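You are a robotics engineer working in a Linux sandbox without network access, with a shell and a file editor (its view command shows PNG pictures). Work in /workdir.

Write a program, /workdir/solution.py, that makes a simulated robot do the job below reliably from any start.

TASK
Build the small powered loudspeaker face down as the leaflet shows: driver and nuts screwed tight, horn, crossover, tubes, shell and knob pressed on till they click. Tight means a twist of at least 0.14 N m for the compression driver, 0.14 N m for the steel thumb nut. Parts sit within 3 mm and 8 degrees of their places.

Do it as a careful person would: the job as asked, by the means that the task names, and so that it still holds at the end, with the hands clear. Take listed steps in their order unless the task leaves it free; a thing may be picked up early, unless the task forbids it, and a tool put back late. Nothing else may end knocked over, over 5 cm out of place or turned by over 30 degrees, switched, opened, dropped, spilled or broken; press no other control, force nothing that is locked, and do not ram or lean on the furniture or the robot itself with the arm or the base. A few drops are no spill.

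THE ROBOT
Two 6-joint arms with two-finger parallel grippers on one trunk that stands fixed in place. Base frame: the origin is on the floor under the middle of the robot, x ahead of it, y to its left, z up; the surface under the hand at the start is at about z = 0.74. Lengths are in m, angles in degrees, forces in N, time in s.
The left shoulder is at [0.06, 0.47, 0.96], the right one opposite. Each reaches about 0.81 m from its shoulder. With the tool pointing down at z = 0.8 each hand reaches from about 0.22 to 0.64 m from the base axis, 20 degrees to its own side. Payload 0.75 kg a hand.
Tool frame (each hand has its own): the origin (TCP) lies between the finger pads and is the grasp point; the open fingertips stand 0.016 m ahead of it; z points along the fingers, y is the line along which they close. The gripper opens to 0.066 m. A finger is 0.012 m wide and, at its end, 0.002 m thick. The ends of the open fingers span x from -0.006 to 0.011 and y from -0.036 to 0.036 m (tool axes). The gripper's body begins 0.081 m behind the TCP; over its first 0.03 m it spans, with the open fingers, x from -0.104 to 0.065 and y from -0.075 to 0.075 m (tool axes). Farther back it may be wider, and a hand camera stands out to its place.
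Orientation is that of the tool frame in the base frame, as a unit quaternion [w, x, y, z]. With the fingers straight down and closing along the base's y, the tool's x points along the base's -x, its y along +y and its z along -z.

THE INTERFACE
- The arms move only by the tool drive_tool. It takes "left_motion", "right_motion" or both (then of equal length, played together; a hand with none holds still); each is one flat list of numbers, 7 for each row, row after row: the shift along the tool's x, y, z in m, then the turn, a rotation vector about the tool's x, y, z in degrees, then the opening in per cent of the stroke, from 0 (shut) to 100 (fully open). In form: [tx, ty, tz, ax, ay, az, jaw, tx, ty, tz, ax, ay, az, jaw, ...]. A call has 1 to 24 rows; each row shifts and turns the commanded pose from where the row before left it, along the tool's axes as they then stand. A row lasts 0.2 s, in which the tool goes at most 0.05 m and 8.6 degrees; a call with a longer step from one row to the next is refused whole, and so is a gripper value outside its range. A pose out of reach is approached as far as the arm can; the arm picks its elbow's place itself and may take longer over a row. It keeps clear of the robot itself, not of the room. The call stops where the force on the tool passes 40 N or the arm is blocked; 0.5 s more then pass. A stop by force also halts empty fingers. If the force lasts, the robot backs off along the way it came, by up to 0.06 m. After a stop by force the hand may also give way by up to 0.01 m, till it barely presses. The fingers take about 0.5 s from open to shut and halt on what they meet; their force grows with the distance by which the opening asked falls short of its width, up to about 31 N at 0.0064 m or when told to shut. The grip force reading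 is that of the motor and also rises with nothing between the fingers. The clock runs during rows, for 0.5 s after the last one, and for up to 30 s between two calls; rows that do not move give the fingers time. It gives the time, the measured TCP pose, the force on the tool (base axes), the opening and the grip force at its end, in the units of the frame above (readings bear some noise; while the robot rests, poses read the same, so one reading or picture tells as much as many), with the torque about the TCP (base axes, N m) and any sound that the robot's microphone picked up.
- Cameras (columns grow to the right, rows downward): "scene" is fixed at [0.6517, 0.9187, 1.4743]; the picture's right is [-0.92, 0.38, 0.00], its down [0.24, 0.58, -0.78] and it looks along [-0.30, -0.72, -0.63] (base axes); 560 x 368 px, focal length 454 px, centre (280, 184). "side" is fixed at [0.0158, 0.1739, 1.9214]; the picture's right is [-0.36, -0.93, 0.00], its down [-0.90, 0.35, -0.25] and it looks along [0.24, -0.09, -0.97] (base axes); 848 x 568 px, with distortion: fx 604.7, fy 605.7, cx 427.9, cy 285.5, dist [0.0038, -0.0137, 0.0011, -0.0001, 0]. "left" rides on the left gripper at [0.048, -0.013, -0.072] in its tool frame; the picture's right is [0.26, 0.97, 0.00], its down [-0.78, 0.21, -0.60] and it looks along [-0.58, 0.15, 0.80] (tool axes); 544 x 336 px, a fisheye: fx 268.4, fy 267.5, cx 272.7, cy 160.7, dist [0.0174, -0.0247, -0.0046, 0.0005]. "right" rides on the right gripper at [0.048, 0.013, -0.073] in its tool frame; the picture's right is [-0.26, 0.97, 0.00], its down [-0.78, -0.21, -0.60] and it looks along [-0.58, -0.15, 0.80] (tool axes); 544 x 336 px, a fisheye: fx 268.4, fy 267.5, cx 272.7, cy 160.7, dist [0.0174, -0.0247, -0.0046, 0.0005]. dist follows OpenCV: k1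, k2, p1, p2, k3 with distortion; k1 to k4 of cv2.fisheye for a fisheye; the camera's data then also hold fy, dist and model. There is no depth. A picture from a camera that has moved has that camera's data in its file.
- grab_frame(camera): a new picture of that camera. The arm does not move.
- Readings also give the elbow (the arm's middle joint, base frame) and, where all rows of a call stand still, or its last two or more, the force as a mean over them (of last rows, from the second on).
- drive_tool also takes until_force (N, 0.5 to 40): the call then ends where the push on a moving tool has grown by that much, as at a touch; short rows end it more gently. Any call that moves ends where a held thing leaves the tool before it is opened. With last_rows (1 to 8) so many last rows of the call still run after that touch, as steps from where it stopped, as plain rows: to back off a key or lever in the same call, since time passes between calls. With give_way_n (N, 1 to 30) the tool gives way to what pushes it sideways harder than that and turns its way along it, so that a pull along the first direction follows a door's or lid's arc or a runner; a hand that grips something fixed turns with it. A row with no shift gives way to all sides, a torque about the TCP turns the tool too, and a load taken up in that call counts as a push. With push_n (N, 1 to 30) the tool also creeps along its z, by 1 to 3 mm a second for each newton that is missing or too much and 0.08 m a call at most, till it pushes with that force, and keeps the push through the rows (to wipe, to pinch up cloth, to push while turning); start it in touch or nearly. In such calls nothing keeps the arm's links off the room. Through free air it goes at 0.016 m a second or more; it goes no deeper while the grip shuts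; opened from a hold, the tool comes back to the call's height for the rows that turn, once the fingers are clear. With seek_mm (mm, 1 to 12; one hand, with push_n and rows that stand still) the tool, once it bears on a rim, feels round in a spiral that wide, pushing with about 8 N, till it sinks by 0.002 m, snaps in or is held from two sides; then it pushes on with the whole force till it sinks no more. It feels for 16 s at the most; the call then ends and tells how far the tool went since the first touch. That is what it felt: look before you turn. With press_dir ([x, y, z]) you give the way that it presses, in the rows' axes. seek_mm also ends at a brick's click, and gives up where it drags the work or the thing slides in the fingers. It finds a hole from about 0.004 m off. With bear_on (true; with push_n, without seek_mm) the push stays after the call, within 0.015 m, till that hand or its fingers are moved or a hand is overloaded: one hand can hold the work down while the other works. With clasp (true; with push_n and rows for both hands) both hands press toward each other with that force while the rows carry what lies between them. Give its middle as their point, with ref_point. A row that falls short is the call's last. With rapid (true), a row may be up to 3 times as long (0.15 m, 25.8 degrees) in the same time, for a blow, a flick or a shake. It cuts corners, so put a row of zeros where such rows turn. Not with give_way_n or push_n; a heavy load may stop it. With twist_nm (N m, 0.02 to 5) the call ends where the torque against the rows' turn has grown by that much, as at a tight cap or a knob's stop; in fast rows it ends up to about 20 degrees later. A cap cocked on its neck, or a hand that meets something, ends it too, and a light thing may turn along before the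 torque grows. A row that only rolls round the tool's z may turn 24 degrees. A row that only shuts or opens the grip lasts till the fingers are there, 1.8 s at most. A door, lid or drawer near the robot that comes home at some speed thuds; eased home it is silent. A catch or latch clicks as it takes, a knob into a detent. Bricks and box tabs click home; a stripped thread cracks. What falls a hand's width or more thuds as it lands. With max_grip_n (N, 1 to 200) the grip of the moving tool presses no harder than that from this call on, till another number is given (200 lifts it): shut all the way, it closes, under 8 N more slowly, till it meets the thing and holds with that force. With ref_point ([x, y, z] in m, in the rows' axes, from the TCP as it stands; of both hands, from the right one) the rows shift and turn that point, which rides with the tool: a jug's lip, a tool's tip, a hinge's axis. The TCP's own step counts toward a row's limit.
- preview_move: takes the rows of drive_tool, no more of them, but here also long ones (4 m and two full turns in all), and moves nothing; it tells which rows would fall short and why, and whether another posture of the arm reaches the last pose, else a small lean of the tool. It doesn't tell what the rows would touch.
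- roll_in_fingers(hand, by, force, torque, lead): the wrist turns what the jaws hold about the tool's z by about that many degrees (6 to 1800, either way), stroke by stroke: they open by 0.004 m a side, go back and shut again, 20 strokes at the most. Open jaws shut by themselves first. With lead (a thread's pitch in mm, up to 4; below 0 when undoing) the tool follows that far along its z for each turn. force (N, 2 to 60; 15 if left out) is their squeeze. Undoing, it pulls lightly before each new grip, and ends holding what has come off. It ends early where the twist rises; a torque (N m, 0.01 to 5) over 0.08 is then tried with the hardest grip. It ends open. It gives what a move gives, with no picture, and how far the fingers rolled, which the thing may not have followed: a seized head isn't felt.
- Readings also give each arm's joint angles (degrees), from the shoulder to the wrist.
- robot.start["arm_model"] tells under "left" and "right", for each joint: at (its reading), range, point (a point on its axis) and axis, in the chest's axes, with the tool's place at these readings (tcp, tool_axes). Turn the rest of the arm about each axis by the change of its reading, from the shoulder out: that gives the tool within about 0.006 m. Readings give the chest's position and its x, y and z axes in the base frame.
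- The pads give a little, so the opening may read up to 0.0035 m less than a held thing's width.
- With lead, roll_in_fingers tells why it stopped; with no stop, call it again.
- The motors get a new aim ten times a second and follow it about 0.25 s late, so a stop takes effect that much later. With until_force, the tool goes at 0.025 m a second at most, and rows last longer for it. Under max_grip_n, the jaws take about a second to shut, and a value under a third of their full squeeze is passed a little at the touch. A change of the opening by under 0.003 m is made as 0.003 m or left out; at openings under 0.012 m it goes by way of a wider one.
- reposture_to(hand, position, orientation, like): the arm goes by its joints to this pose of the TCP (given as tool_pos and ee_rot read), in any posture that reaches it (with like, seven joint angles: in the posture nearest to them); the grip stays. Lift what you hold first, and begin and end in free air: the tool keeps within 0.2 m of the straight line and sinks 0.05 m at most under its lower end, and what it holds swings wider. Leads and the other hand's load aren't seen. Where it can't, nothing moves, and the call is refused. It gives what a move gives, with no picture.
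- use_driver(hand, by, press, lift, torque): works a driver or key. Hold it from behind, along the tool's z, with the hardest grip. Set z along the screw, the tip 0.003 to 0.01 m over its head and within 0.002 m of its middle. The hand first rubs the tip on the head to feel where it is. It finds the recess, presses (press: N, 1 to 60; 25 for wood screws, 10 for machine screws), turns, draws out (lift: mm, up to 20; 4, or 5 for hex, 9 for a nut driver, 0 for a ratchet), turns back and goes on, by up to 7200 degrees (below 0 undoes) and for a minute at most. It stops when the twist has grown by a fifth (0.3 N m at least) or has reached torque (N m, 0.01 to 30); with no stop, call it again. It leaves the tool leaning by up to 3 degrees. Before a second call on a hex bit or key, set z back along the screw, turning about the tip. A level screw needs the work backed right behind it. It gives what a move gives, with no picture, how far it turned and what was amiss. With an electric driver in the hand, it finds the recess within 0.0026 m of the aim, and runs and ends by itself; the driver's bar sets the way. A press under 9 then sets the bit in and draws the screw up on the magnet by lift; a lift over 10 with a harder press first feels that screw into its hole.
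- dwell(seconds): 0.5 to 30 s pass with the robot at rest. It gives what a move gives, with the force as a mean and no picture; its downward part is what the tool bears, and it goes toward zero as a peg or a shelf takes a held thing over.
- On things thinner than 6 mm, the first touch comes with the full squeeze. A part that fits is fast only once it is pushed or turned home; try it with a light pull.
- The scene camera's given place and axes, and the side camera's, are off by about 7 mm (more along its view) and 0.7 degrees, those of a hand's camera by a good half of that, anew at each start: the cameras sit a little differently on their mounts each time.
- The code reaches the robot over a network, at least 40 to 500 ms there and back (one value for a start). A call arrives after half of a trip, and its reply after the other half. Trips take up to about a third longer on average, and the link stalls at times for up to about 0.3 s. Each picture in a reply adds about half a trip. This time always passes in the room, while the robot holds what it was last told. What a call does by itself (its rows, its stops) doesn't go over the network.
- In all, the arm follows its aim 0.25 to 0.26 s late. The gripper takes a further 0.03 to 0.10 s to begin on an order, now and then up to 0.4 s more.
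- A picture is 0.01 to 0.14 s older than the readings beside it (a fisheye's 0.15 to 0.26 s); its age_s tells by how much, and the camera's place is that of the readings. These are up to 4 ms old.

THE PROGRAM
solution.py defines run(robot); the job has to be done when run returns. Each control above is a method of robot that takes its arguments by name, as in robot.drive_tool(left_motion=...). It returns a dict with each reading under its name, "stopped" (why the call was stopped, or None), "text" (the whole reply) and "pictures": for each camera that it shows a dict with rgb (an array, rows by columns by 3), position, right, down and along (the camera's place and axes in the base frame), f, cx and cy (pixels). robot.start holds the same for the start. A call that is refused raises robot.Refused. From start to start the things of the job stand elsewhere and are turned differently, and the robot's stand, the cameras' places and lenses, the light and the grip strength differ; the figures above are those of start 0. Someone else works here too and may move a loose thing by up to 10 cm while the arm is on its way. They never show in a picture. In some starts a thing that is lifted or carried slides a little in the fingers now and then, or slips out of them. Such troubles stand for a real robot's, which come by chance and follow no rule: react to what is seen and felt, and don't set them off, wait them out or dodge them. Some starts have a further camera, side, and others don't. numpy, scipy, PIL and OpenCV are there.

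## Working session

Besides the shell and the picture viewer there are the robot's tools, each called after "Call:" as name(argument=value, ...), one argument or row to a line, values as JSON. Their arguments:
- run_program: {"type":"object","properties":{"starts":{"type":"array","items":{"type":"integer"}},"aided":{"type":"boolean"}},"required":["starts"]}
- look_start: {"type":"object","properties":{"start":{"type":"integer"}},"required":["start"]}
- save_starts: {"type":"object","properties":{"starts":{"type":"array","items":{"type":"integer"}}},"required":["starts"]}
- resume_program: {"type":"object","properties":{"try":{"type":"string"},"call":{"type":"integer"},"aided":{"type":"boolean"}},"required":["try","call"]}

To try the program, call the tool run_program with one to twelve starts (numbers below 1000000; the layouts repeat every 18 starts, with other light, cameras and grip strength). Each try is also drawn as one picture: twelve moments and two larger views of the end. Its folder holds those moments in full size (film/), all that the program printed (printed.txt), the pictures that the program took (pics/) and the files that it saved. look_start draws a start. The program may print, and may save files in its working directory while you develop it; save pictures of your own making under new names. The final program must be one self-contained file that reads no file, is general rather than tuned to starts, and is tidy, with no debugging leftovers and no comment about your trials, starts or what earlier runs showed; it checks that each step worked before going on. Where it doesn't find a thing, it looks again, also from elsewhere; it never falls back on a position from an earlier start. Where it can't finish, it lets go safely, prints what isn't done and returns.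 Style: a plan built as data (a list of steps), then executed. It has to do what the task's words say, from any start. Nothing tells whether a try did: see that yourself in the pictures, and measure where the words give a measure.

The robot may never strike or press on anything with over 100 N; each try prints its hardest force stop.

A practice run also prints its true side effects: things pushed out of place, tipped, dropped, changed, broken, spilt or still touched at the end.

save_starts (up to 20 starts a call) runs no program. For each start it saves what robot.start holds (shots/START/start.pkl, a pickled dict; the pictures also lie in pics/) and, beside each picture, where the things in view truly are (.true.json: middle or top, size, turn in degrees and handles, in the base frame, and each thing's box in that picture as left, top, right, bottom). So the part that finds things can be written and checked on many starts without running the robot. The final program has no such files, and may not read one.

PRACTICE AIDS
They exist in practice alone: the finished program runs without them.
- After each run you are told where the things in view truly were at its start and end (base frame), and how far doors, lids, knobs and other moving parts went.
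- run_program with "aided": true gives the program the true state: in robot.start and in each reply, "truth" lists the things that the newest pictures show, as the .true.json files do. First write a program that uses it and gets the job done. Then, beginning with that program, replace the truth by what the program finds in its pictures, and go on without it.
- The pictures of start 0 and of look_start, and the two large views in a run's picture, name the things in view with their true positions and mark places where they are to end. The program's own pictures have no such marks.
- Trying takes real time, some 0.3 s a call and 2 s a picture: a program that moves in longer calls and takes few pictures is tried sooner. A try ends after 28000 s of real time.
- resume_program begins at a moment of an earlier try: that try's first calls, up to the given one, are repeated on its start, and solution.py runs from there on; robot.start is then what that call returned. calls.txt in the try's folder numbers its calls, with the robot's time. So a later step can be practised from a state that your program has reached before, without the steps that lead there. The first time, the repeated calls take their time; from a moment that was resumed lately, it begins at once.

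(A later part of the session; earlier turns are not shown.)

```bash
cd /workdir/src; cat ia_survey.py k_plan.py l_mover.py
```

```text
# ---------------------------------------------------------------- finding things

# Log of red and of blue over green, less those of the table, and their spreads.
HUES = {
    "table": (0, 0, 0.04, 0.04), "neutral": (0.16, 0.14, 0.06, 0.06), "wood": (0.37, -0.21, 0.07, 0.07),
    "yellow": (0.27, -0.6, 0.1, 0.22), "red": (1.0, 0, 0.28, 0.1), "orange": (0.68, -0.39, 0.13, 0.15),
    "blue": (-0.32, 0.65, 0.17, 0.17), "green": (-0.38, -0.25, 0.18, 0.1),
}
LOOKS = [*HUES, "dark", "as expected"]
ALIKE = {"brass": "yellow", "copper": "yellow", "black": "dark", "shell": "dark", "finger": "dark"}
LOOK_OF = np.array([LOOKS.index(ALIKE.get(m, m if m in HUES else "neutral")) for m in MATERIALS])
EXPECTED = len(LOOKS) - 1
PLOT, LAYER, BORDER, FAR_ABOVE = 4 * MM, 6 * MM, 56, 20.0
PLOTS = np.stack(np.meshgrid(np.arange(0.16, 0.9, PLOT), np.arange(-0.72, 0.72, PLOT), indexing="ij"), -1)


def looks_of(picture):
    """How far each pixel has each look, and whether it tells anything."""
    logs = np.log(picture.smooth + 8)
    hue, light = logs[..., ::2] - logs[..., 1:2], logs.max(-1)
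    burnt = picture.smooth.max(-1) > 250
    greenish = (np.abs(hue + (0.19, 0.15)) < (0.12, 0.11)).all(-1) & (light > np.percentile(light, 90) - 0.7)
    clean = greenish & ~burnt
    hue = hue - (np.median(hue[clean], 0) if clean.sum() > 500 else (-0.18, -0.15))
    mat = (greenish | burnt).astype(np.float32) + 1e-4
    level = cv2.blur(cv2.blur(light * mat, (61, 61)), (61, 61)) / cv2.blur(cv2.blur(mat, (61, 61)), (61, 61))
    odds = np.stack([(1 + (np.square((hue[..., 0] - r) / dr) + np.square((hue[..., 1] - b) / db)) / 4) ** -3
                     / np.sqrt(dr * db) for r, b, dr, db in HUES.values()], -1)
    dark = 1 / (1 + np.exp(np.minimum((light - level + 0.65) / 0.12, 20)))
    odds[..., 0] *= 1 - dark
    odds /= odds.sum(-1, keepdims=True)
    return np.dstack([odds, dark]).astype(np.float32), ~(burnt & (level > np.log(245))) & (picture.usable > 0)


def template(bodies):
    """For each look, some points on the top of bodies or on the ground round them."""
    span = int(max(np.abs(apply(place, shape.corners)[:, :2]).max() for shape, place in bodies) / PLOT) + 4
    flat = (np.indices((2 * span + 1,) * 2).reshape(2, -1).T - span) * PLOT
    rays = unit(np.c_[flat, np.full(len(flat), -FAR_ABOVE)])
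    depth, material, _ = cast_all([(shape, lifted(place, -FAR_ABOVE)) for shape, place in bodies], rays)
    inside = np.isfinite(depth)
    near = cv2.dilate(inside.reshape(2 * span + 1, -1).astype(np.uint8), np.ones((5, 5))).ravel() > 0
    points = np.c_[flat, np.where(inside, FAR_ABOVE + depth * rays[:, 2], 0)]
    look, chance = np.where(inside, LOOK_OF[material], EXPECTED), np.random.default_rng(0)
    groups = {kind: chance.permutation(points[near & (look == kind)]) for kind in np.unique(look)}
    return {kind: some[:80 if kind == EXPECTED else 40] for kind, some in groups.items() if len(some) > 5}


def placed(bodies, place):
    return [(shape, place @ own) for shape, own in bodies]


class Survey:
    """Pictures from known places, laid over each other on level planes above the table."""

    def __init__(self, pictures, things):
        self.pictures, self.things, self.layers, self.evidence = pictures, things, {}, []
        for picture in pictures:
            looks, telling = looks_of(picture)
            rows, columns = np.indices((picture.height // 2, picture.width // 2)) * 2 + 0.5
            rays = picture.rays(np.stack([columns, rows], -1).reshape(-1, 2))
            material = cast_all(self.known(picture), rays)[1].reshape(rows.shape).repeat(2, 0).repeat(2, 1)
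            telling &= cv2.dilate((material == MATERIALS.index("finger")).astype(np.uint8), np.ones((9, 9))) == 0
            expected = np.take_along_axis(looks, LOOK_OF[material][..., None], -1)
            evidence = np.dstack([looks * (1 - expected * (material > 0)[..., None]), expected, np.ones_like(expected)])
            self.evidence.append((evidence * telling[..., None]).astype(np.float32))

    def known(self, picture):
        return picture.fingers + placed([(thing.shape, thing.pose()) for thing in self.things], inverse(picture.pose))

    def layer(self, number):
        """The share of each look at each plot, so many layers over the table."""
        if number not in self.layers:
            total = np.zeros((*PLOTS.shape[:2], len(LOOKS) + 1), np.float32)
            points = np.dstack([PLOTS, np.full(PLOTS.shape[:2], TABLE + number * LAYER)])
            for picture, evidence in zip(self.pictures, self.evidence):
                seen = apply(inverse(picture.pose), points)
                weight = (0.35 ** 2 / np.square(seen).sum(-1, keepdims=True)) ** 1.5
                total += cv2.remap(evidence, picture.project(seen).astype(np.float32), None, cv2.INTER_LINEAR) * weight
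            shares = (total[..., :-1] + 0.2 * 0.02) / (total[..., -1:] + 0.02)
            self.layers[number] = np.pad(shares.transpose(2, 0, 1), ((0, 0), (BORDER, BORDER), (BORDER, BORDER)))
        return self.layers[number]

    def scores(self, groups, place):
        """How well a template fits, at each plot, when it is turned and raised by a pose."""
        product = np.ones(PLOTS.shape[:2], np.float32)
        for look, points in groups.items():
            offsets = np.rint(apply(place, points) / (PLOT, PLOT, LAYER)).astype(int)
            product *= sum(self.layer(k)[look, BORDER + i:, BORDER + j:][:len(product), :product.shape[1]]
                           for i, j, k in offsets) / len(offsets)
        return product ** (1 / len(groups))

    def guesses(self, bodies, rests, floor=0.0, allowed=True):
        """The likeliest poses of bodies with their scores, best first; a rest is a pose with its distinct yaws."""
        best, which, places = np.zeros(PLOTS.shape[:2], np.float32), np.zeros(PLOTS.shape[:2], int), []
        for rest, yaws in rests:
            groups = template(placed(bodies, rest))
            for yaw in yaws:
                score = self.scores(groups, flat_pose(0, 0, floor, yaw)) * allowed
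                which[score > best], best = len(places), np.maximum(best, score)
                places.append(flat_pose(0, 0, TABLE + floor, yaw) @ rest)
        peaks = map(tuple, np.argwhere((best >= cv2.dilate(best, np.ones((7, 7)))) & (best > 0.3)))
        return [(float(best[p]), pose((*PLOTS[p], 0)) @ places[which[p]]) for p in sorted(peaks, key=lambda p: -best[p])]

    def confirm(self, bodies, place):
        """Fits bodies to the pictures that show most of them; gives the share of their edges shown, and their pose."""
        pivot, views, steps, supports = pose(place[:3, 3]), [], [], []

        def moved(step):
            return pivot @ nudge(step) @ inverse(pivot) @ place

        for picture in self.pictures:
            others = self.known(picture)
            edges = [Edges(picture, *body, others, 8) for body in placed(bodies, inverse(picture.pose) @ place)]
            views.append((sum(e.weight.sum() for e in edges), picture, others))
        views.sort(key=lambda view: -view[0])
        for weight, picture, others in views[:4]:
            fit = Fit(lambda step: [(picture, placed(bodies, inverse(picture.pose) @ moved(step)), others, "table")],
                      np.diag(spread_of((4, 4, 1.5), (1, 1, 5)) ** 2), 3.0)
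            if weight > 0.4 * views[0][0] and fit.settle():
                steps.append(fit.values * (1, 1, 0, 0, 0, 1))
                supports.append(fit.support())
        if not steps:
            return 0.0, place
        return float(np.mean(sorted(supports)[-3:])), moved(np.average(steps, 0, np.square(supports) + 1e-6))

    def chart(self, room):
        """Marks the table top in the room, and as tall all that is on it and is no part of the job."""
        plots = ((np.dstack(np.indices(CELLS)) * CELL + CORNER - PLOTS[0, 0]) / PLOT + BORDER)[..., ::-1]
        table, expected = (cv2.remap(self.layer(0)[look], plots.astype(np.float32), None, cv2.INTER_LINEAR)
                           for look in (0, EXPECTED))
        table = cv2.morphologyEx((table > 0.6).astype(np.uint8), cv2.MORPH_OPEN, disc(0.02))
        top = cv2.fillConvexPoly(np.zeros_like(table), cv2.convexHull(cv2.findNonZero(table)), 1)
        parts = np.zeros_like(table)
        for thing in self.things:
            cells = np.stack(cells_of(apply(thing.pose(), thing.shape.corners))[::-1], 1)
            cv2.fillConvexPoly(parts, cv2.convexHull(cells.astype(np.int32)), 1)
        strange = np.maximum.accumulate(top, 0) & (expected < 0.4) & (cv2.dilate(parts, disc(0.02)) == 0)
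        strange = cv2.morphologyEx(strange.astype(np.uint8), cv2.MORPH_OPEN, disc(0.02)) > 0
        room.furnish((top > 0) & ~strange, np.where(strange, TALL, TABLE))
# ---------------------------------------------------------------- the plan

@dataclass(frozen=True)
class Thread:
    """A screwed joint: the twist asked for in N m, its length in mm and about how many turns that takes."""
    twist: float
    length: float
    turns: float


@dataclass(frozen=True)
class Click:
    """A pressed joint: it is pushed in the grip if that can do it, else with the fingertips round these points."""
    points: tuple
    rim: float = 0.0
    in_grip: bool = True


@dataclass(frozen=True)
class Step:
    """A part goes to a site on another part, in mm; it first meets that part when it is rise above the site."""
    name: str
    kind: str
    base: str
    site: tuple
    rise: float
    thread: Thread = None
    click: Click = None

    def local(self):
        return pose(np.array(self.site) * MM)

    def nominal(self):
        """The site in the baffle's frame."""
        below = [step for step in PLAN if step.kind == self.base]
        return below[0].nominal() @ self.local() if below else self.local()


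NUT_THREAD = Thread(twist=0.14, length=5.3, turns=6.2)
TUBE_CLICK = Click(((0, 0, 55),), rim=12)
PLAN = [
    Step("woofer", "woofer", "baffle", (-68, 0, 20), 18),
    Step("first woofer nut", "nut", "baffle", (-118, -50, 24), 14, NUT_THREAD),
    Step("second woofer nut", "nut", "baffle", (-18, 50, 24), 14, NUT_THREAD),
    Step("crossover", "crossover", "baffle", (24, 0, 25.2), 8.3, click=Click(((0, 0, 20),))),
    Step("horn", "horn", "baffle", (88, 0, 20), 7, click=Click(((0, 0, 45),), rim=10)),
    Step("compression driver", "driver", "horn", (0, 0, 36), 9, Thread(twist=0.14, length=4, turns=3)),
    Step("first port tube", "tube", "baffle", (100, 64, 20), 7, click=TUBE_CLICK),
    Step("second port tube", "tube", "baffle", (100, -64, 20), 7, click=TUBE_CLICK),
    Step("rear shell", "shell", "baffle", (0, 0, 20), 8, click=Click(((-72, 20, 93), (72, -20, 93)), in_grip=False)),
    Step("amplifier plate", "amplifier", "shell", (0, 0, 82), 17),
    Step("first plate nut", "nut", "shell", (-77, 0, 97), 13, NUT_THREAD),
    Step("second plate nut", "nut", "shell", (77, 0, 97), 13, NUT_THREAD),
    Step("volume knob", "knob", "amplifier", (36.3, 26.3, 16.3), 9.5, click=Click(((0, 0, 17),))),
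]
# ---------------------------------------------------------------- getting about

ON_TABLE = spread_of((2, 2, 0.2), (0.1, 0.1, 2))
JUST_FOUND = spread_of((3, 3, 0.2), (0.1, 0.1, 3))
SURVEY = ((0.55, 0.05), (0.3, 0.03), (0.3, 0.28), (0.36, 0.52), (0.58, 0.55), (0.58, 0.3))


class Mover:
    """Moves the hands through the room, one at a time, and looks with them."""

    def __init__(self, robot):
        self.belief, self.things = Belief(), []
        self.arms = [Arm(robot, self.belief, hand) for hand in ("left", "right")]
        self.eyes, self.room = Eyes(robot, self.belief, self.things), Room(self.things)
        self.planner = Planner(self.arms, self.room)

    def go(self, arm, *tools, stride=0.04):
        reply = arm.move(*tools, stride=stride, rest=2)
        if arm.has_lost():
            raise Trouble(f"the {arm.held.kind} slipped out of the fingers")
        if reply["stopped"]:
            raise Trouble(f"the arm was stopped: {reply['stopped']}")

    def rise(self, arm, height, stride=0.015):
        self.go(arm, arm.kinematics.within(lifted(arm.pose(), height)), stride=stride)

    def fly(self, arm, tool):
        """Goes up, over and down to a pose, as low as the things on the way allow."""
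        cloud, relief = hand_cloud(arm, max(arm.opening, arm.jaw / 100 * STROKE)), self.room.relief(arm.held)
        if arm.held:
            cloud = np.vstack([cloud, apply(arm.held.local(), arm.held.shape.skin(10 * MM))])
        ends = arm.pose(), tool
        for height in min(end[2, 3] for end in ends) + np.arange(0, 0.36, 0.015):
            above = [arm.kinematics.within(lifted(end, max(height - end[2, 3], 0))) for end in ends]
            start = arm.joints_for(above[0])
            way = [arm.pose(q=q) for q in (start, *arm.path_to(above[1], start, 0.02))]
            if relief.clearance(way, cloud, 20 * MM).min() > 18 * MM:
                corners = [corner for corner, end in zip(above, ends) if corner[2, 3] > end[2, 3] + 2 * MM]
                return self.go(arm, *corners, tool)
        raise Trouble("there is no free way for the hand")

    def park(self, arm):
        home = pose(arm.kinematics.shoulder + (0.27, -0.03 * arm.side, 0.08), DOWN)
        if arm.miss(home)[0] > 0.06:
            self.fly(arm, home)

    def travel(self, arm, tool):
        for other in self.arms:
            if other is not arm:
                self.park(other)
        self.fly(arm, tool)

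    def view(self, point, distance, arms=None, unlike=()):
        """Looks at a point with the arm that is best placed for it, otherwise than in some earlier pictures."""
        lines = [unit(point - picture.pose[:3, 3]) for picture in unlike]
        options = [(*self.planner.viewpoint(arm, point, distance, lines), arm) for arm in arms or self.arms]
        tool, cost, arm = min(options, key=lambda option: option[1])
        if not np.isfinite(cost):
            return []
        arm.aim_jaws(STROKE)
        self.travel(arm, tool)
        return [self.eyes.look(arm)]

    def view_round(self, point, distances, arms=None):
        pictures = []
        for distance in distances:
            pictures += self.view(point, distance, arms, pictures)
        return pictures

    def scan(self, distance, shift=0.0):
        return [picture for arm in self.arms for x, y in SURVEY
                for picture in self.view(np.array([x + shift, arm.side * (y + shift), TABLE]), distance, [arm])]


# ---------------------------------------------------------------- keeping track

def rests_of(thing, fallen):
    """The ways in which a thing may rest, each with its distinct yaws."""
    handling = thing.handling
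    rests = [(np.eye(4), [0] if handling.turns == ROUND else range(0, 360 // handling.turns, 9))]
    if handling.length or handling.turns == ROUND and fallen:
        rests.append((resting(thing.shape, 90), range(0, 180 if handling.length else 360, 12)))
    if handling.turns == ROUND and fallen and not handling.length:
        rests.append((resting(thing.shape, 180), [0]))
    return rests


class Scout(Mover):
    """Finds the parts, and finds them again when they are not where they were."""

    def __init__(self, robot):
        super().__init__(robot)
        self.missing = [Thing(self.belief, kind, HANDLING[kind]) for kind in ("baffle", *(step.kind for step in PLAN))]
        self.baffle, self.start = self.missing[0], robot.start

    def part(self, kind):
        for thing in self.things:
            if thing.kind == kind:
                return thing
        raise Trouble(f"the {kind} is not to be seen")

    def strike_off(self, root):
        for thing in [thing for thing in self.things if thing.root() is root]:
            self.things.remove(thing)
            self.missing.append(thing)

    def enter(self, root, place, spread):
        root.put(None, place, spread)
        root.handling = HANDLING[root.kind]
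        for thing in [thing for thing in self.missing if thing.root() is root]:
            self.missing.remove(thing)
            self.things.append(thing)
        log('found', root.kind, fmt(place))

    def find_baffle(self, pictures):
        """Finds the baffle in single pictures, which needs no good knowledge of the arms."""
        bodies, rests = [(self.baffle.shape, np.eye(4))], rests_of(self.baffle, False)
        guesses = [(*guess, picture) for picture in pictures for guess in Survey([picture], []).guesses(bodies, rests)[:1]]
        guesses.sort(key=lambda guess: -guess[0])
        before = self.belief.state()
        for _, place, first in guesses[:4]:
            self.enter(self.baffle, place, spread_of((30, 30, 0.2), (0.1, 0.1, 6)))
            best = sorted((guess[2] for guess in guesses), key=lambda picture: picture is not first)
            self.eyes.review(best)
            if all(any(p.arm is arm and p.shows(self.baffle) > GOOD_MATCH for p in best) for arm in self.arms):
                self.eyes.review([picture for picture in pictures if picture not in best])
                return
            self.strike_off(self.baffle)
            self.belief.restore(before)

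    def find_missing(self, pictures, fallen):
        survey = Survey(pictures, self.things)
        for root in sorted((t for t in self.missing if not t.parent), key=lambda t: -t.shape.size):
            bodies = [(t.shape, inverse(root.pose()) @ t.pose()) for t in self.missing if t.root() is root]
            heights, guesses = self.room.relief().heights, []
            floors = np.where(heights < TALL, heights, TABLE)[cells_of(PLOTS)] - TABLE
            for floor in (0, 0.02, 0.095) if fallen and root.shape.size < 0.3 else (0,):
                allowed = np.abs(floors - floor) < (0.008 if root.shape.size < 0.1 else 0.03)
                for rest in rests_of(root, fallen):
                    guesses += survey.guesses(bodies, [rest], floor, allowed)[:5]
            guesses.sort(key=lambda guess: -guess[0])
            results = [survey.confirm(bodies, place) for score, place in guesses[:8] if score > 0.75 * guesses[0][0]]
            log('  candidates', root.kind, [(round(g[0], 2), round(r[0], 2)) for g, r in zip(guesses, results)])
            support, place = max(results, key=lambda result: result[0], default=(0, None))
            if support > GOOD_MATCH:
                on_table = apply(place, root.shape.corners)[:, 2].min() < TABLE + 0.01
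                self.enter(root, place, JUST_FOUND if on_table else spread_of(3, 6))

    def take_over(self):
        """Finds the table, the parts and the errors of the arms."""
        pictures = [self.eyes.snap(arm, self.start) for arm in self.arms]
        for picture in pictures:
            self.eyes.find_seat(picture.arm, picture)
        self.eyes.review(pictures)
        for attempt, (distance, shift) in enumerate(((0.39, 0), (0.37, 0.05), (0.35, -0.04))):
            pictures += self.scan(distance, shift)
            if self.baffle in self.missing:
                self.find_baffle(pictures)
            if self.baffle in self.things:
                self.find_missing(pictures, False)
                self.belief.relax()
                self.eyes.review(pictures)
                self.find_missing(pictures, attempt > 0)
                Survey(pictures, self.things).chart(self.room)
            if not self.missing:
                break
        for arm in self.arms:
            self.view_round(self.part("baffle").pose()[:3, 3] + (-0.05, 0.1 * arm.side, 0), (0.26, 0.22, 0.2), [arm])

    def take_stock(self, point):
        """Looks round a point, and further off if that does not show all that has moved or is missing."""
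        pictures = self.view_round(point, (0.28, 0.24, 0.22))
        for distance, shift in ((0, 0), (0.33, 0), (0.27, 0.04)):
            if distance:
                pictures += self.scan(distance, shift)
            for root in [thing for thing in self.things if not thing.parent]:
                shown = [picture.shows(root) for picture in pictures if picture.shows(root) >= 0]
                if shown and np.median(sorted(shown)[-2:]) < 0.4:
                    log('struck off', root.kind, shown)
                    self.strike_off(root)
            if self.missing:
                known = list(self.things)
                self.find_missing(pictures, True)
                for thing in [thing for thing in self.things if thing not in known and not thing.parent]:
                    for picture in pictures:
                        picture.seen = {t: edges for t, edges in picture.seen.items() if t.root() is not thing}
                    pictures += self.view_round(thing.pose()[:3, 3], (0.22, 0.2))
            if not self.missing:
                return
```

```bash
cd /workdir/src; cat j_planner.py
```

```text
# ---------------------------------------------------------------- planning

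ROUND = 24
STEEPEST = 51
STOPOVER = 4.0
TURNING_SPARE = 8 * MM
FINGERTIPS = np.array([3.5, 0, 16]) * MM
HAND_CORNERS = np.array([(-104, 0, -81), (60, 0, -63), (75, 0, -83), (-1.6, 0, 11), (8.5, 0, 11)]) * MM


@dataclass(frozen=True)
class Handling:
    """How a part is held, in kg, mm and degrees: at which points, how far down the fingers, and from where.

    It looks the same after so many turns. With a length its ends look the same, too; keyed, they differ in use.
    """
    mass: float
    width: float
    points: tuple
    depth: float
    turns: int
    azimuths: tuple = (0,)
    tilt: int = 48
    slant: float = 0.0
    length: float = 0.0
    keyed: bool = False

    def opening(self, spare=18 * MM):
        return min(self.width * MM + spare, STROKE)

    @cached_property
    def ends(self):
        return [np.eye(4)] + [pose((0, 0, self.length * MM), about("y", 180))] * (self.length > 0)

    @cached_property
    def grips(self):
        """Tool poses in the part's frame, apart from its symmetries."""
        return np.array([end @ pose(np.array(point) * MM, about("z", azimuth) @ about("x", self.slant))
                         @ pose(rotation=about("y", tilt) @ DOWN) @ pose((-2.5 * MM, 0, -self.depth * MM))
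                         for end in self.ends[:1 + self.keyed] for point in self.points for azimuth in self.azimuths
                         for tilt in range(-self.tilt, self.tilt + 1, 8)])

    @cached_property
    def symmetries(self):
        return np.array([end @ flat_pose(0, 0, 0, 360 * i / self.turns)
                         for end in self.ends[:2 - self.keyed] for i in range(self.turns)])


HANDLING = {
    "woofer": Handling(0.55, 54, ((0, 0, 45),), 6, 4, tuple(range(0, 90, 15))),
    "nut": Handling(0.03, 21, ((0, 0, 17),), 9, ROUND, tilt=136),
    "crossover": Handling(0.05, 25, ((0, 0, 14),), 9, 2, (45, 60, 75, 90, 105, 120, 135)),
    "horn": Handling(0.06, 30, ((0, 0, 30),), 9, 2, tuple(range(0, 180, 15))),
    "driver": Handling(0.2, 52, ((0, 0, 17),), 8, ROUND, tilt=136),
    "tube": Handling(0.01, 26, ((0, 0, 40),), 9, ROUND, tilt=104, length=55),
    "shell": Handling(0.4, 45, ((5, 72, 84), (5, -72, 84)), 4, 1, (0, 180)),
    "amplifier": Handling(0.25, 44, ((-18, 0, 26),), 9, 1, (90, 270)),
    "knob": Handling(0.01, 22, ((0, 0, 11),), 10, ROUND, tilt=136),
    "baffle": Handling(0.0, 5, tuple((x, y, 24) for x in (-20, 10) for y in (-86.7, 86.7)), 13.5, 1, (0, 180)),
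}
# Holds that only serve to slide a part out of an awkward place.
MAKESHIFT = {
    "tube": Handling(0.0, 54, ((0, 0, 27.5),), 13, ROUND, (0,), 0, 90, 55),
    "amplifier": Handling(0.0, 46, ((-18, 0, 26),), 9, 1, (68, 79, 101, 112, 248, 259, 281, 292)),
    "shell": Handling(0.0, 12, ((171.5, 0, 62),), 9, 1, (90, 270)),
}


@dataclass
class Leg:
    """One carry: twin is a symmetry of the thing, in whose frame the tool takes it at grip and brings it to goal."""
    arm: Arm
    thing: Thing
    handling: Handling
    twin: np.ndarray
    grip: np.ndarray
    goal: np.ndarray
    cost: float
    last: bool = True


def cheapest(legs):
    return min(legs, key=lambda leg: leg.cost, default=None)


def stands(place):
    return abs(place[2, 2]) > 0.7


def level(place):
    """A round thing's pose, turned about its axis so that y is level if it lies."""
    return place if stands(place) else place @ flat_pose(0, 0, 0, np.degrees(np.arctan2(place[2, 1], place[2, 0])))


def resting(shape, tilt):
    """The pose of a shape that is tipped by so many degrees and set on the origin."""
    corners = shape.corners @ about("y", tilt).T
    return pose((-(corners[:, 0].min() + corners[:, 0].max()) / 2, 0, -corners[:, 2].min()), about("y", tilt))


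def upright_grip(thing, yaw):
    point = apply(thing.pose(), np.array(thing.handling.points[0]) * MM)
    return backed(pose(point, about("z", yaw) @ DOWN), (thing.handling.depth - 2) * MM)


def outline_of(thing):
    """Points round the thing as it is seen from above when it rests, in its own frame."""
    if thing.handling.turns == ROUND or not stands(thing.pose()):
        return thing.shape.corners
    hull = np.pad(cv2.convexHull(thing.shape.corners[:, :2].astype(np.float32))[:, 0], ((0, 0), (0, 1)))
    return np.vstack([along_line(a, b, 0.015)[:, :3] for a, b in zip(hull, np.roll(hull, 1, 0))] + [hull])


def slid(place, shifts):
    """A pose after each of some shifts in x, y and degrees about its own upright."""
    places = np.tile(place, (len(shifts), 1, 1))
    places[:, :3, :3] = Rotation.from_euler("z", shifts[:, 2:], degrees=True).as_matrix() @ place[:3, :3]
    places[:, :2, 3] += shifts[:, :2]
    return places


def gap_to(thing, places, points):
    """Least level distance of some points from an oblong thing at each of the places."""
    local = (points[:, :2] - places[:, None, :2, 3]) @ places[:, :2, :2]
    return np.linalg.norm(np.maximum(np.abs(local) - thing.shape.corners[:, :2].max(0), 0), axis=-1).min(1)


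def grid_of(*ranges):
    return np.array(list(itertools.product(*ranges)), float)


class Planner:
    """Chooses arms, grips and places on the table."""

    def __init__(self, arms, room):
        self.arms, self.room, self.chance = arms, room, np.random.default_rng(0)

    @staticmethod
    def strain(arm, tools, rise=0.0):
        """Cost of working at tool poses, with room to go up from them; with a rise, of joining parts there."""
        upward, cost = tools[..., 2, :3], np.full(tools.shape[:-2], np.inf)
        able = (upward[..., 2] < -np.cos(np.radians(STEEPEST))) & (np.abs(upward[..., 1]) < 0.25)
        able &= (upward @ HAND_CORNERS.T).min(-1) + tools[..., 2, 3] > TABLE + 6 * MM
        tools, upward = tools[able], upward[able]
        cost[able] = np.maximum(arm.kinematics.strain(tools), arm.kinematics.strain(lifted(tools, rise + 0.015)))
        cost[able] += 25 * np.abs(upward[:, 1]) + 4 * (rise > 0) * upward[:, 0] ** 2
        return cost

    def holds(self, arm, handling, places, rise=0.0):
        """Least cost of each grip on a part at each of the places, whatever is around."""
        costs = [self.strain(arm, (some[:, None] @ handling.symmetries)[:, :, None] @ handling.grips, rise).min(1)
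                 for some in np.array_split(places, len(places) // 100 + 1)]
        return np.vstack(costs)

    def choices(self, arm, handling, place, relief, wanted=True, rise=0.0):
        """For each wanted grip, the least cost of it on a part at a place, and the symmetric place that gives it."""
        places = place @ handling.symmetries
        tools = places[:, None] @ handling.grips
        cost = np.where(wanted, self.strain(arm, tools, rise), np.inf)
        able, cloud = np.isfinite(cost), hand_cloud(arm, handling.opening())
        cost[able] += np.max([relief.crowding(backed(tools[able], back), cloud) for back in (0, 0.02, 0.05)], 0)
        cost[able] += self.chance.uniform(0, 0.2, able.sum())
        return cost.min(0), places[cost.argmin(0)]

    def takes(self, thing, handling, relief):
        """For each arm the cost of each grip on the thing where it is, and the symmetry that goes with it."""
        own, result = Relief([(thing.shape, thing.pose())]), {}
        here = level(thing.pose()) if handling.turns == ROUND else thing.pose()
        for arm in self.arms:
            cost, places = self.choices(arm, handling, here, relief)
            cost[own.clearance(places @ handling.grips, hand_cloud(arm, handling.opening()), 2 * MM) < 0.4 * MM] = np.inf
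            result[arm] = cost, inverse(thing.pose()) @ places
        return result

    def legs(self, thing, handling, takes, goal, relief, rise=0.0):
        """The best carry to a goal for each arm that has one."""
        for arm, (cost, twins) in takes.items():
            more, places = self.choices(arm, handling, goal, relief, np.isfinite(cost), rise)
            i = np.argmin(cost + more)
            if np.isfinite(more[i]):
                yield Leg(arm, thing, handling, twins[i], handling.grips[i], places[i], cost[i] + more[i])

    def spots(self, thing, relief):
        """Some poses in which the thing may rest on the table, with a cost for being cramped or far."""
        handling, free, upward = thing.handling, self.room.free(relief), thing.pose()[2, 2]
        grid = grid_of(np.arange(0.22, 0.7, 0.015), np.arange(-0.63, 0.64, 0.015))
        grid = grid[free[cells_of(grid)] > 0.03]
        rests = [flat_pose(0, 0, 0, yaw) for yaw in np.arange(0, 360 / handling.turns, 15)]
        if handling.turns == ROUND and (upward < 0.7 or handling.length):
            rests = 4 * rests + [flat_pose(0, 0, 0, yaw) @ resting(thing.shape, 90) for yaw in range(0, 360, 20)]
        pairs = self.chance.permutation(len(grid) * len(rests))[:12000]
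        places, outline = np.array(rests)[pairs % len(rests)], outline_of(thing)
        places[:, :3, 3] += np.c_[grid[pairs // len(rests)], np.full(len(pairs), TABLE)]
        room = free[cells_of(apply_all(places, np.vstack([outline, outline / 2])))].min(1)
        places, room = places[room > 0.015][:900], room[room > 0.015][:900]
        far = np.linalg.norm(places[:, :2, 3] - thing.pose()[:2, 3], axis=1)
        return places, (np.maximum(0.04 - room, 0) / 0.015) ** 2 + 2 * far

    def route(self, thing, goal, rise, ghosts=()):
        """The first carry on the best way to a goal, which may lead over places on the table.

        With ghosts the thing is only put aside for now, where it can be taken when these bodies have come.
        """
        handling, relief, aside = thing.handling, self.room.relief(thing), bool(ghosts)
        takes = self.takes(thing, handling, relief)
        found = [] if aside else list(self.legs(thing, handling, takes, goal, relief, rise))
        if min((leg.cost for leg in found), default=np.inf) < 7 + 4 * (handling.length > 0):
            return cheapest(found)
        then = self.room.relief(thing, ghosts) if aside else relief
        places, price = self.spots(thing, then)
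        if not len(places):
            return cheapest(found)
        holds = {arm: self.holds(arm, handling, places) for arm in self.arms}
        onward = {arm: self.holds(arm, handling, goal[None], rise)[0] if aside
                  else self.choices(arm, handling, goal, relief, rise=rise)[0] for arm in self.arms}
        for _ in range(3):
            later = np.min([(holds[arm] + onward[arm]).min(1) for arm in self.arms], 0) + price + STOPOVER
            onward = {arm: np.vstack([onward[arm], holds[arm] + later[:, None]]).min(0) for arm in self.arms}
        total = np.min([(holds[arm] + takes[arm][0]).min(1) for arm in self.arms], 0)
        total += np.minimum(later, price + 60 if aside else np.inf)
        for i in np.argsort(total)[:60]:
            if total[i] >= min((leg.cost - 1 for leg in found), default=np.inf):
                break
            for leg in self.legs(thing, handling, takes, places[i], relief):
                rest = min((self.choices(arm, handling, places[i], then)[0] + onward[arm]).min() for arm in self.arms)
                leg.cost, leg.last = leg.cost + min(rest, 60) + price[i] + STOPOVER, False
                found.append(leg)
        return cheapest(found)

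    def slide(self, thing):
        """A short way over the table, by a makeshift hold, to where the thing can be taken properly."""
        handling, relief = MAKESHIFT.get(thing.kind, thing.handling), self.room.relief(thing)
        takes, free, outline = self.takes(thing, handling, relief), self.room.free(relief), outline_of(thing)
        shifts = grid_of(*[np.arange(-0.09, 0.091, 0.015)] * 2, (-40, -20, 0, 20, 40))
        room = [free[cells_of(apply_all(slid(thing.pose(), share * shifts), outline))].min(1) for share in (0, 0.3, 0.65, 1)]
        places = slid(thing.pose(), shifts)
        cost = np.min([self.holds(arm, thing.handling, places).min(1) for arm in self.arms], 0)
        cost += 15 * np.hypot(*shifts[:, :2].T) + np.maximum(0.05 - room[-1], 0) / 0.01
        cost[np.min(room, 0) < np.minimum(room[0], 0.012)] = np.inf
        for i in np.argsort(cost)[:min(80, np.isfinite(cost).sum())]:
            if min(self.choices(arm, thing.handling, level(places[i]), relief)[0].min() for arm in self.arms) < 8:
                leg = self.slide_to(thing, handling, takes, places[i], relief)
                if leg:
                    return leg
        return None

    def slide_to(self, thing, handling, takes, goal, relief):
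        """The best way to slide a thing to a goal without turning it over."""
        legs = []
        for arm, (cost, twins) in takes.items():
            tools, able = goal @ twins @ handling.grips, np.isfinite(cost)
            cost = cost + self.strain(arm, tools)
            cost[able] += relief.crowding(tools[able], hand_cloud(arm, handling.opening()))
            i = np.argmin(cost)
            if np.isfinite(cost[i]):
                legs.append(Leg(arm, thing, handling, twins[i], handling.grips[i], goal @ twins[i], cost[i]))
        return cheapest(legs)

    def set_down(self, arm):
        """The best place on the table for what the arm holds."""
        thing, relief = arm.held, self.room.relief(arm.held)
        places, price = self.spots(thing, relief)
        places = (places[:, None] @ thing.handling.symmetries).reshape(-1, 4, 4)
        tools = places @ inverse(thing.local())
        cost = self.strain(arm, tools) + price.repeat(len(thing.handling.symmetries))
        best = np.argsort(cost)[:200]
        cost = cost[best] + relief.crowding(tools[best], hand_cloud(arm, thing.handling.opening()))
        if not np.isfinite(cost).any():
            raise Trouble(f"there is no place to set the {thing.kind} down")
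        return places[best[np.argmin(cost)]]

    def share_out(self, steps, baffle, ghosts=()):
        """For each step the loose thing that suits it, if there is one, and the cost of bringing it in one carry."""
        result = {}
        for kind in dict.fromkeys(step.kind for step in steps):
            loose = [thing for thing in self.room.things if thing.kind == kind and not thing.parent]
            wanted = [step for step in steps if step.kind == kind][:len(loose)]
            cost = np.zeros((len(wanted), len(loose)))
            for j, thing in enumerate(loose):
                takes = self.takes(thing, thing.handling, self.room.relief(thing, ghosts))
                for i, step in enumerate(wanted):
                    site = (baffle @ step.nominal())[None]
                    cost[i, j] = min(20, *((takes[arm][0] + self.holds(arm, thing.handling, site, step.rise * MM)).min()
                                           for arm in self.arms))
            result.update({wanted[i]: (loose[j], cost[i, j]) for i, j in zip(*linear_sum_assignment(cost))})
        return result

    def upright(self, points):
        """Least cost of a tool that points straight down at each point, with room above it."""
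        tools = np.tile(pose(rotation=DOWN), (len(points), 1, 1))
        tools[:, :3, 3] = points + 0.02 * UP
        stretch = np.min([arm.kinematics.stretch(tools) for arm in self.arms], 0)
        return np.where(stretch < REACH - 4 * MM, (np.maximum(stretch - 0.565, 0) / 0.015) ** 2, np.inf)

    def effort(self, places, steps):
        """How awkward the steps are with the baffle at each of some places."""
        cost = np.zeros(len(places))
        for step in sorted(steps, key=lambda step: not step.thread):
            able, handling = np.flatnonzero(np.isfinite(cost)), HANDLING[step.kind]
            sites = places[able] @ step.nominal()
            if step.thread:
                cost[able] += 0.6 * self.upright(sites[:, :3, 3] + 0.025 * UP)
            elif handling.mass > 0.1:
                for thing in [t for t in self.room.things if t.kind == step.kind]:
                    arm = min(self.arms, key=lambda a: norm(a.kinematics.shoulder - thing.pose()[:3, 3]))
                    cost[able] += 0.6 * self.holds(arm, handling, sites, step.rise * MM).min(1)
        return cost

    def station(self, baffle, steps, stuck):
        """The best place for the baffle from which the steps can be done, and the things in its way."""
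        here, outline = baffle.pose(), outline_of(baffle)
        shifts = grid_of(np.arange(-0.264, 0.1, 0.012), np.arange(-0.195, 0.2, 0.015), np.arange(-40, 41, 10))
        places = slid(here, shifts)
        inside = cv2.distanceTransform(self.room.top.astype(np.uint8), cv2.DIST_L2, 5) * CELL
        core = inside[cells_of(apply_all(places, outline * (0.85, 0.72, 0)))].min(1)
        able = (core > 0) & (self.room.ground[cells_of(apply_all(places, outline * (1.2, 1.25, 0)))].max(1) < TABLE + MM)
        cost = 8 * np.hypot(*shifts[:, :2].T) + np.abs(shifts[:, 2]) / 30 + np.maximum(0.035 - core, 0) / 0.012
        cost[able] += self.effort(places[able], steps)
        able &= np.isfinite(cost)
        shifts, places, cost, blocked = shifts[able], places[able], cost[able], {}
        for thing in [t for t in self.room.things if t.root() is not baffle and able.any()]:
            points = apply(thing.pose(), outline_of(thing))
            gaps = [gap_to(baffle, slid(here, share * shifts), points) for share in (0, 0.3, 0.65, 1)]
            blocked[thing] = np.min(gaps[1:], 0) < np.minimum(0.012, gaps[0] - 3 * MM)
            size = thing.shape.size
            cost += np.where(blocked[thing], np.inf if thing in stuck else 0.5 + 20 * size,
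                             np.maximum(0.3 * size - 0.05 - gaps[-1], 0) / 0.015)
        if np.isfinite(cost).any():
            best = np.argmin(cost)
            return places[best], [thing for thing in blocked if blocked[thing][best]]
        if len(steps) == 1:
            raise Trouble("there is no place for the baffle within reach")
        return self.station(baffle, steps[:-1], stuck)

    def viewpoint(self, arm, point, distance, unlike=()):
        """A tool pose from which the camera sees a point from about this distance, and not along the given lines."""
        seat = arm.camera_seat()
        sight = seat[:3, :3] @ unit((0, -0.27, 1))
        turns = [about("z", azimuth) @ about("y", tilt) @ DOWN for azimuth in range(0, 360, 15) for tilt in range(-40, 41, 10)]
        tools = np.array([pose(point - r @ (seat[:3, 3] + distance * sight), r) for r in turns])
        lines = tools[:, :3, :3] @ sight
        cost = arm.kinematics.strain(tools) + 8 * (lines[:, 2] + 1) + 3 * (tools[:, 0, 0] + 1)
        cost += np.degrees(np.abs(arm.kinematics.solve(tools) - arm.q)).max(1) / 60
        for line in unlike:
            cost += 6 * np.exp(-np.square(np.linalg.norm(lines - line, axis=1) / 0.4))
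        able = np.flatnonzero(np.isfinite(cost))
        cost[able[self.room.relief().clearance(tools[able], hand_cloud(arm, STROKE), 20 * MM) < 0.02]] = np.inf
        return tools[np.argmin(cost)], cost.min()

    def stroke(self, thing):
        """The arm that can roll furthest round an upright thing, the yaw at which it begins, and how far it gets."""
        relief, best = self.room.relief(but=thing), (None, 0.0, 0.0)
        yaws = np.arange(0, 360, 10.0)
        tools = np.array([upright_grip(thing, yaw) for yaw in yaws])
        for arm in self.arms:
            order = np.argsort(arm.kinematics.solve(tools)[:, 5])
            free = np.isfinite(arm.kinematics.strain(lifted(tools, 0.012)))
            free &= np.isfinite(relief.crowding(tools, hand_cloud(arm, thing.handling.opening(TURNING_SPARE))))
            for is_free, run in itertools.groupby(order, key=lambda i: free[i]):
                run = list(run)
                span = 10.0 * (len(run) - 1) - arm.kinematics.stretch(tools[0])
                if is_free and span > best[2]:
                    best = arm, yaws[run[0]], span
        return best

    def poke(self, arm, point, rim):
        """The best pose of the shut fingers with their tips on a circle round a point, and its cost."""
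        tools = np.array([pose(point, about("z", azimuth)) @ pose((side * rim, 0, 0), about("y", tilt) @ DOWN)
                          @ pose(-FINGERTIPS) for azimuth, tilt, side in grid_of(range(0, 360, 15), range(-24, 25, 8), SIDES)])
        cost = self.strain(arm, tools, 0.01)
        cost += self.room.relief().crowding(lifted(tools, 0.022), hand_cloud(arm, 0.0))
        return tools[np.argmin(cost)], cost.min()
```

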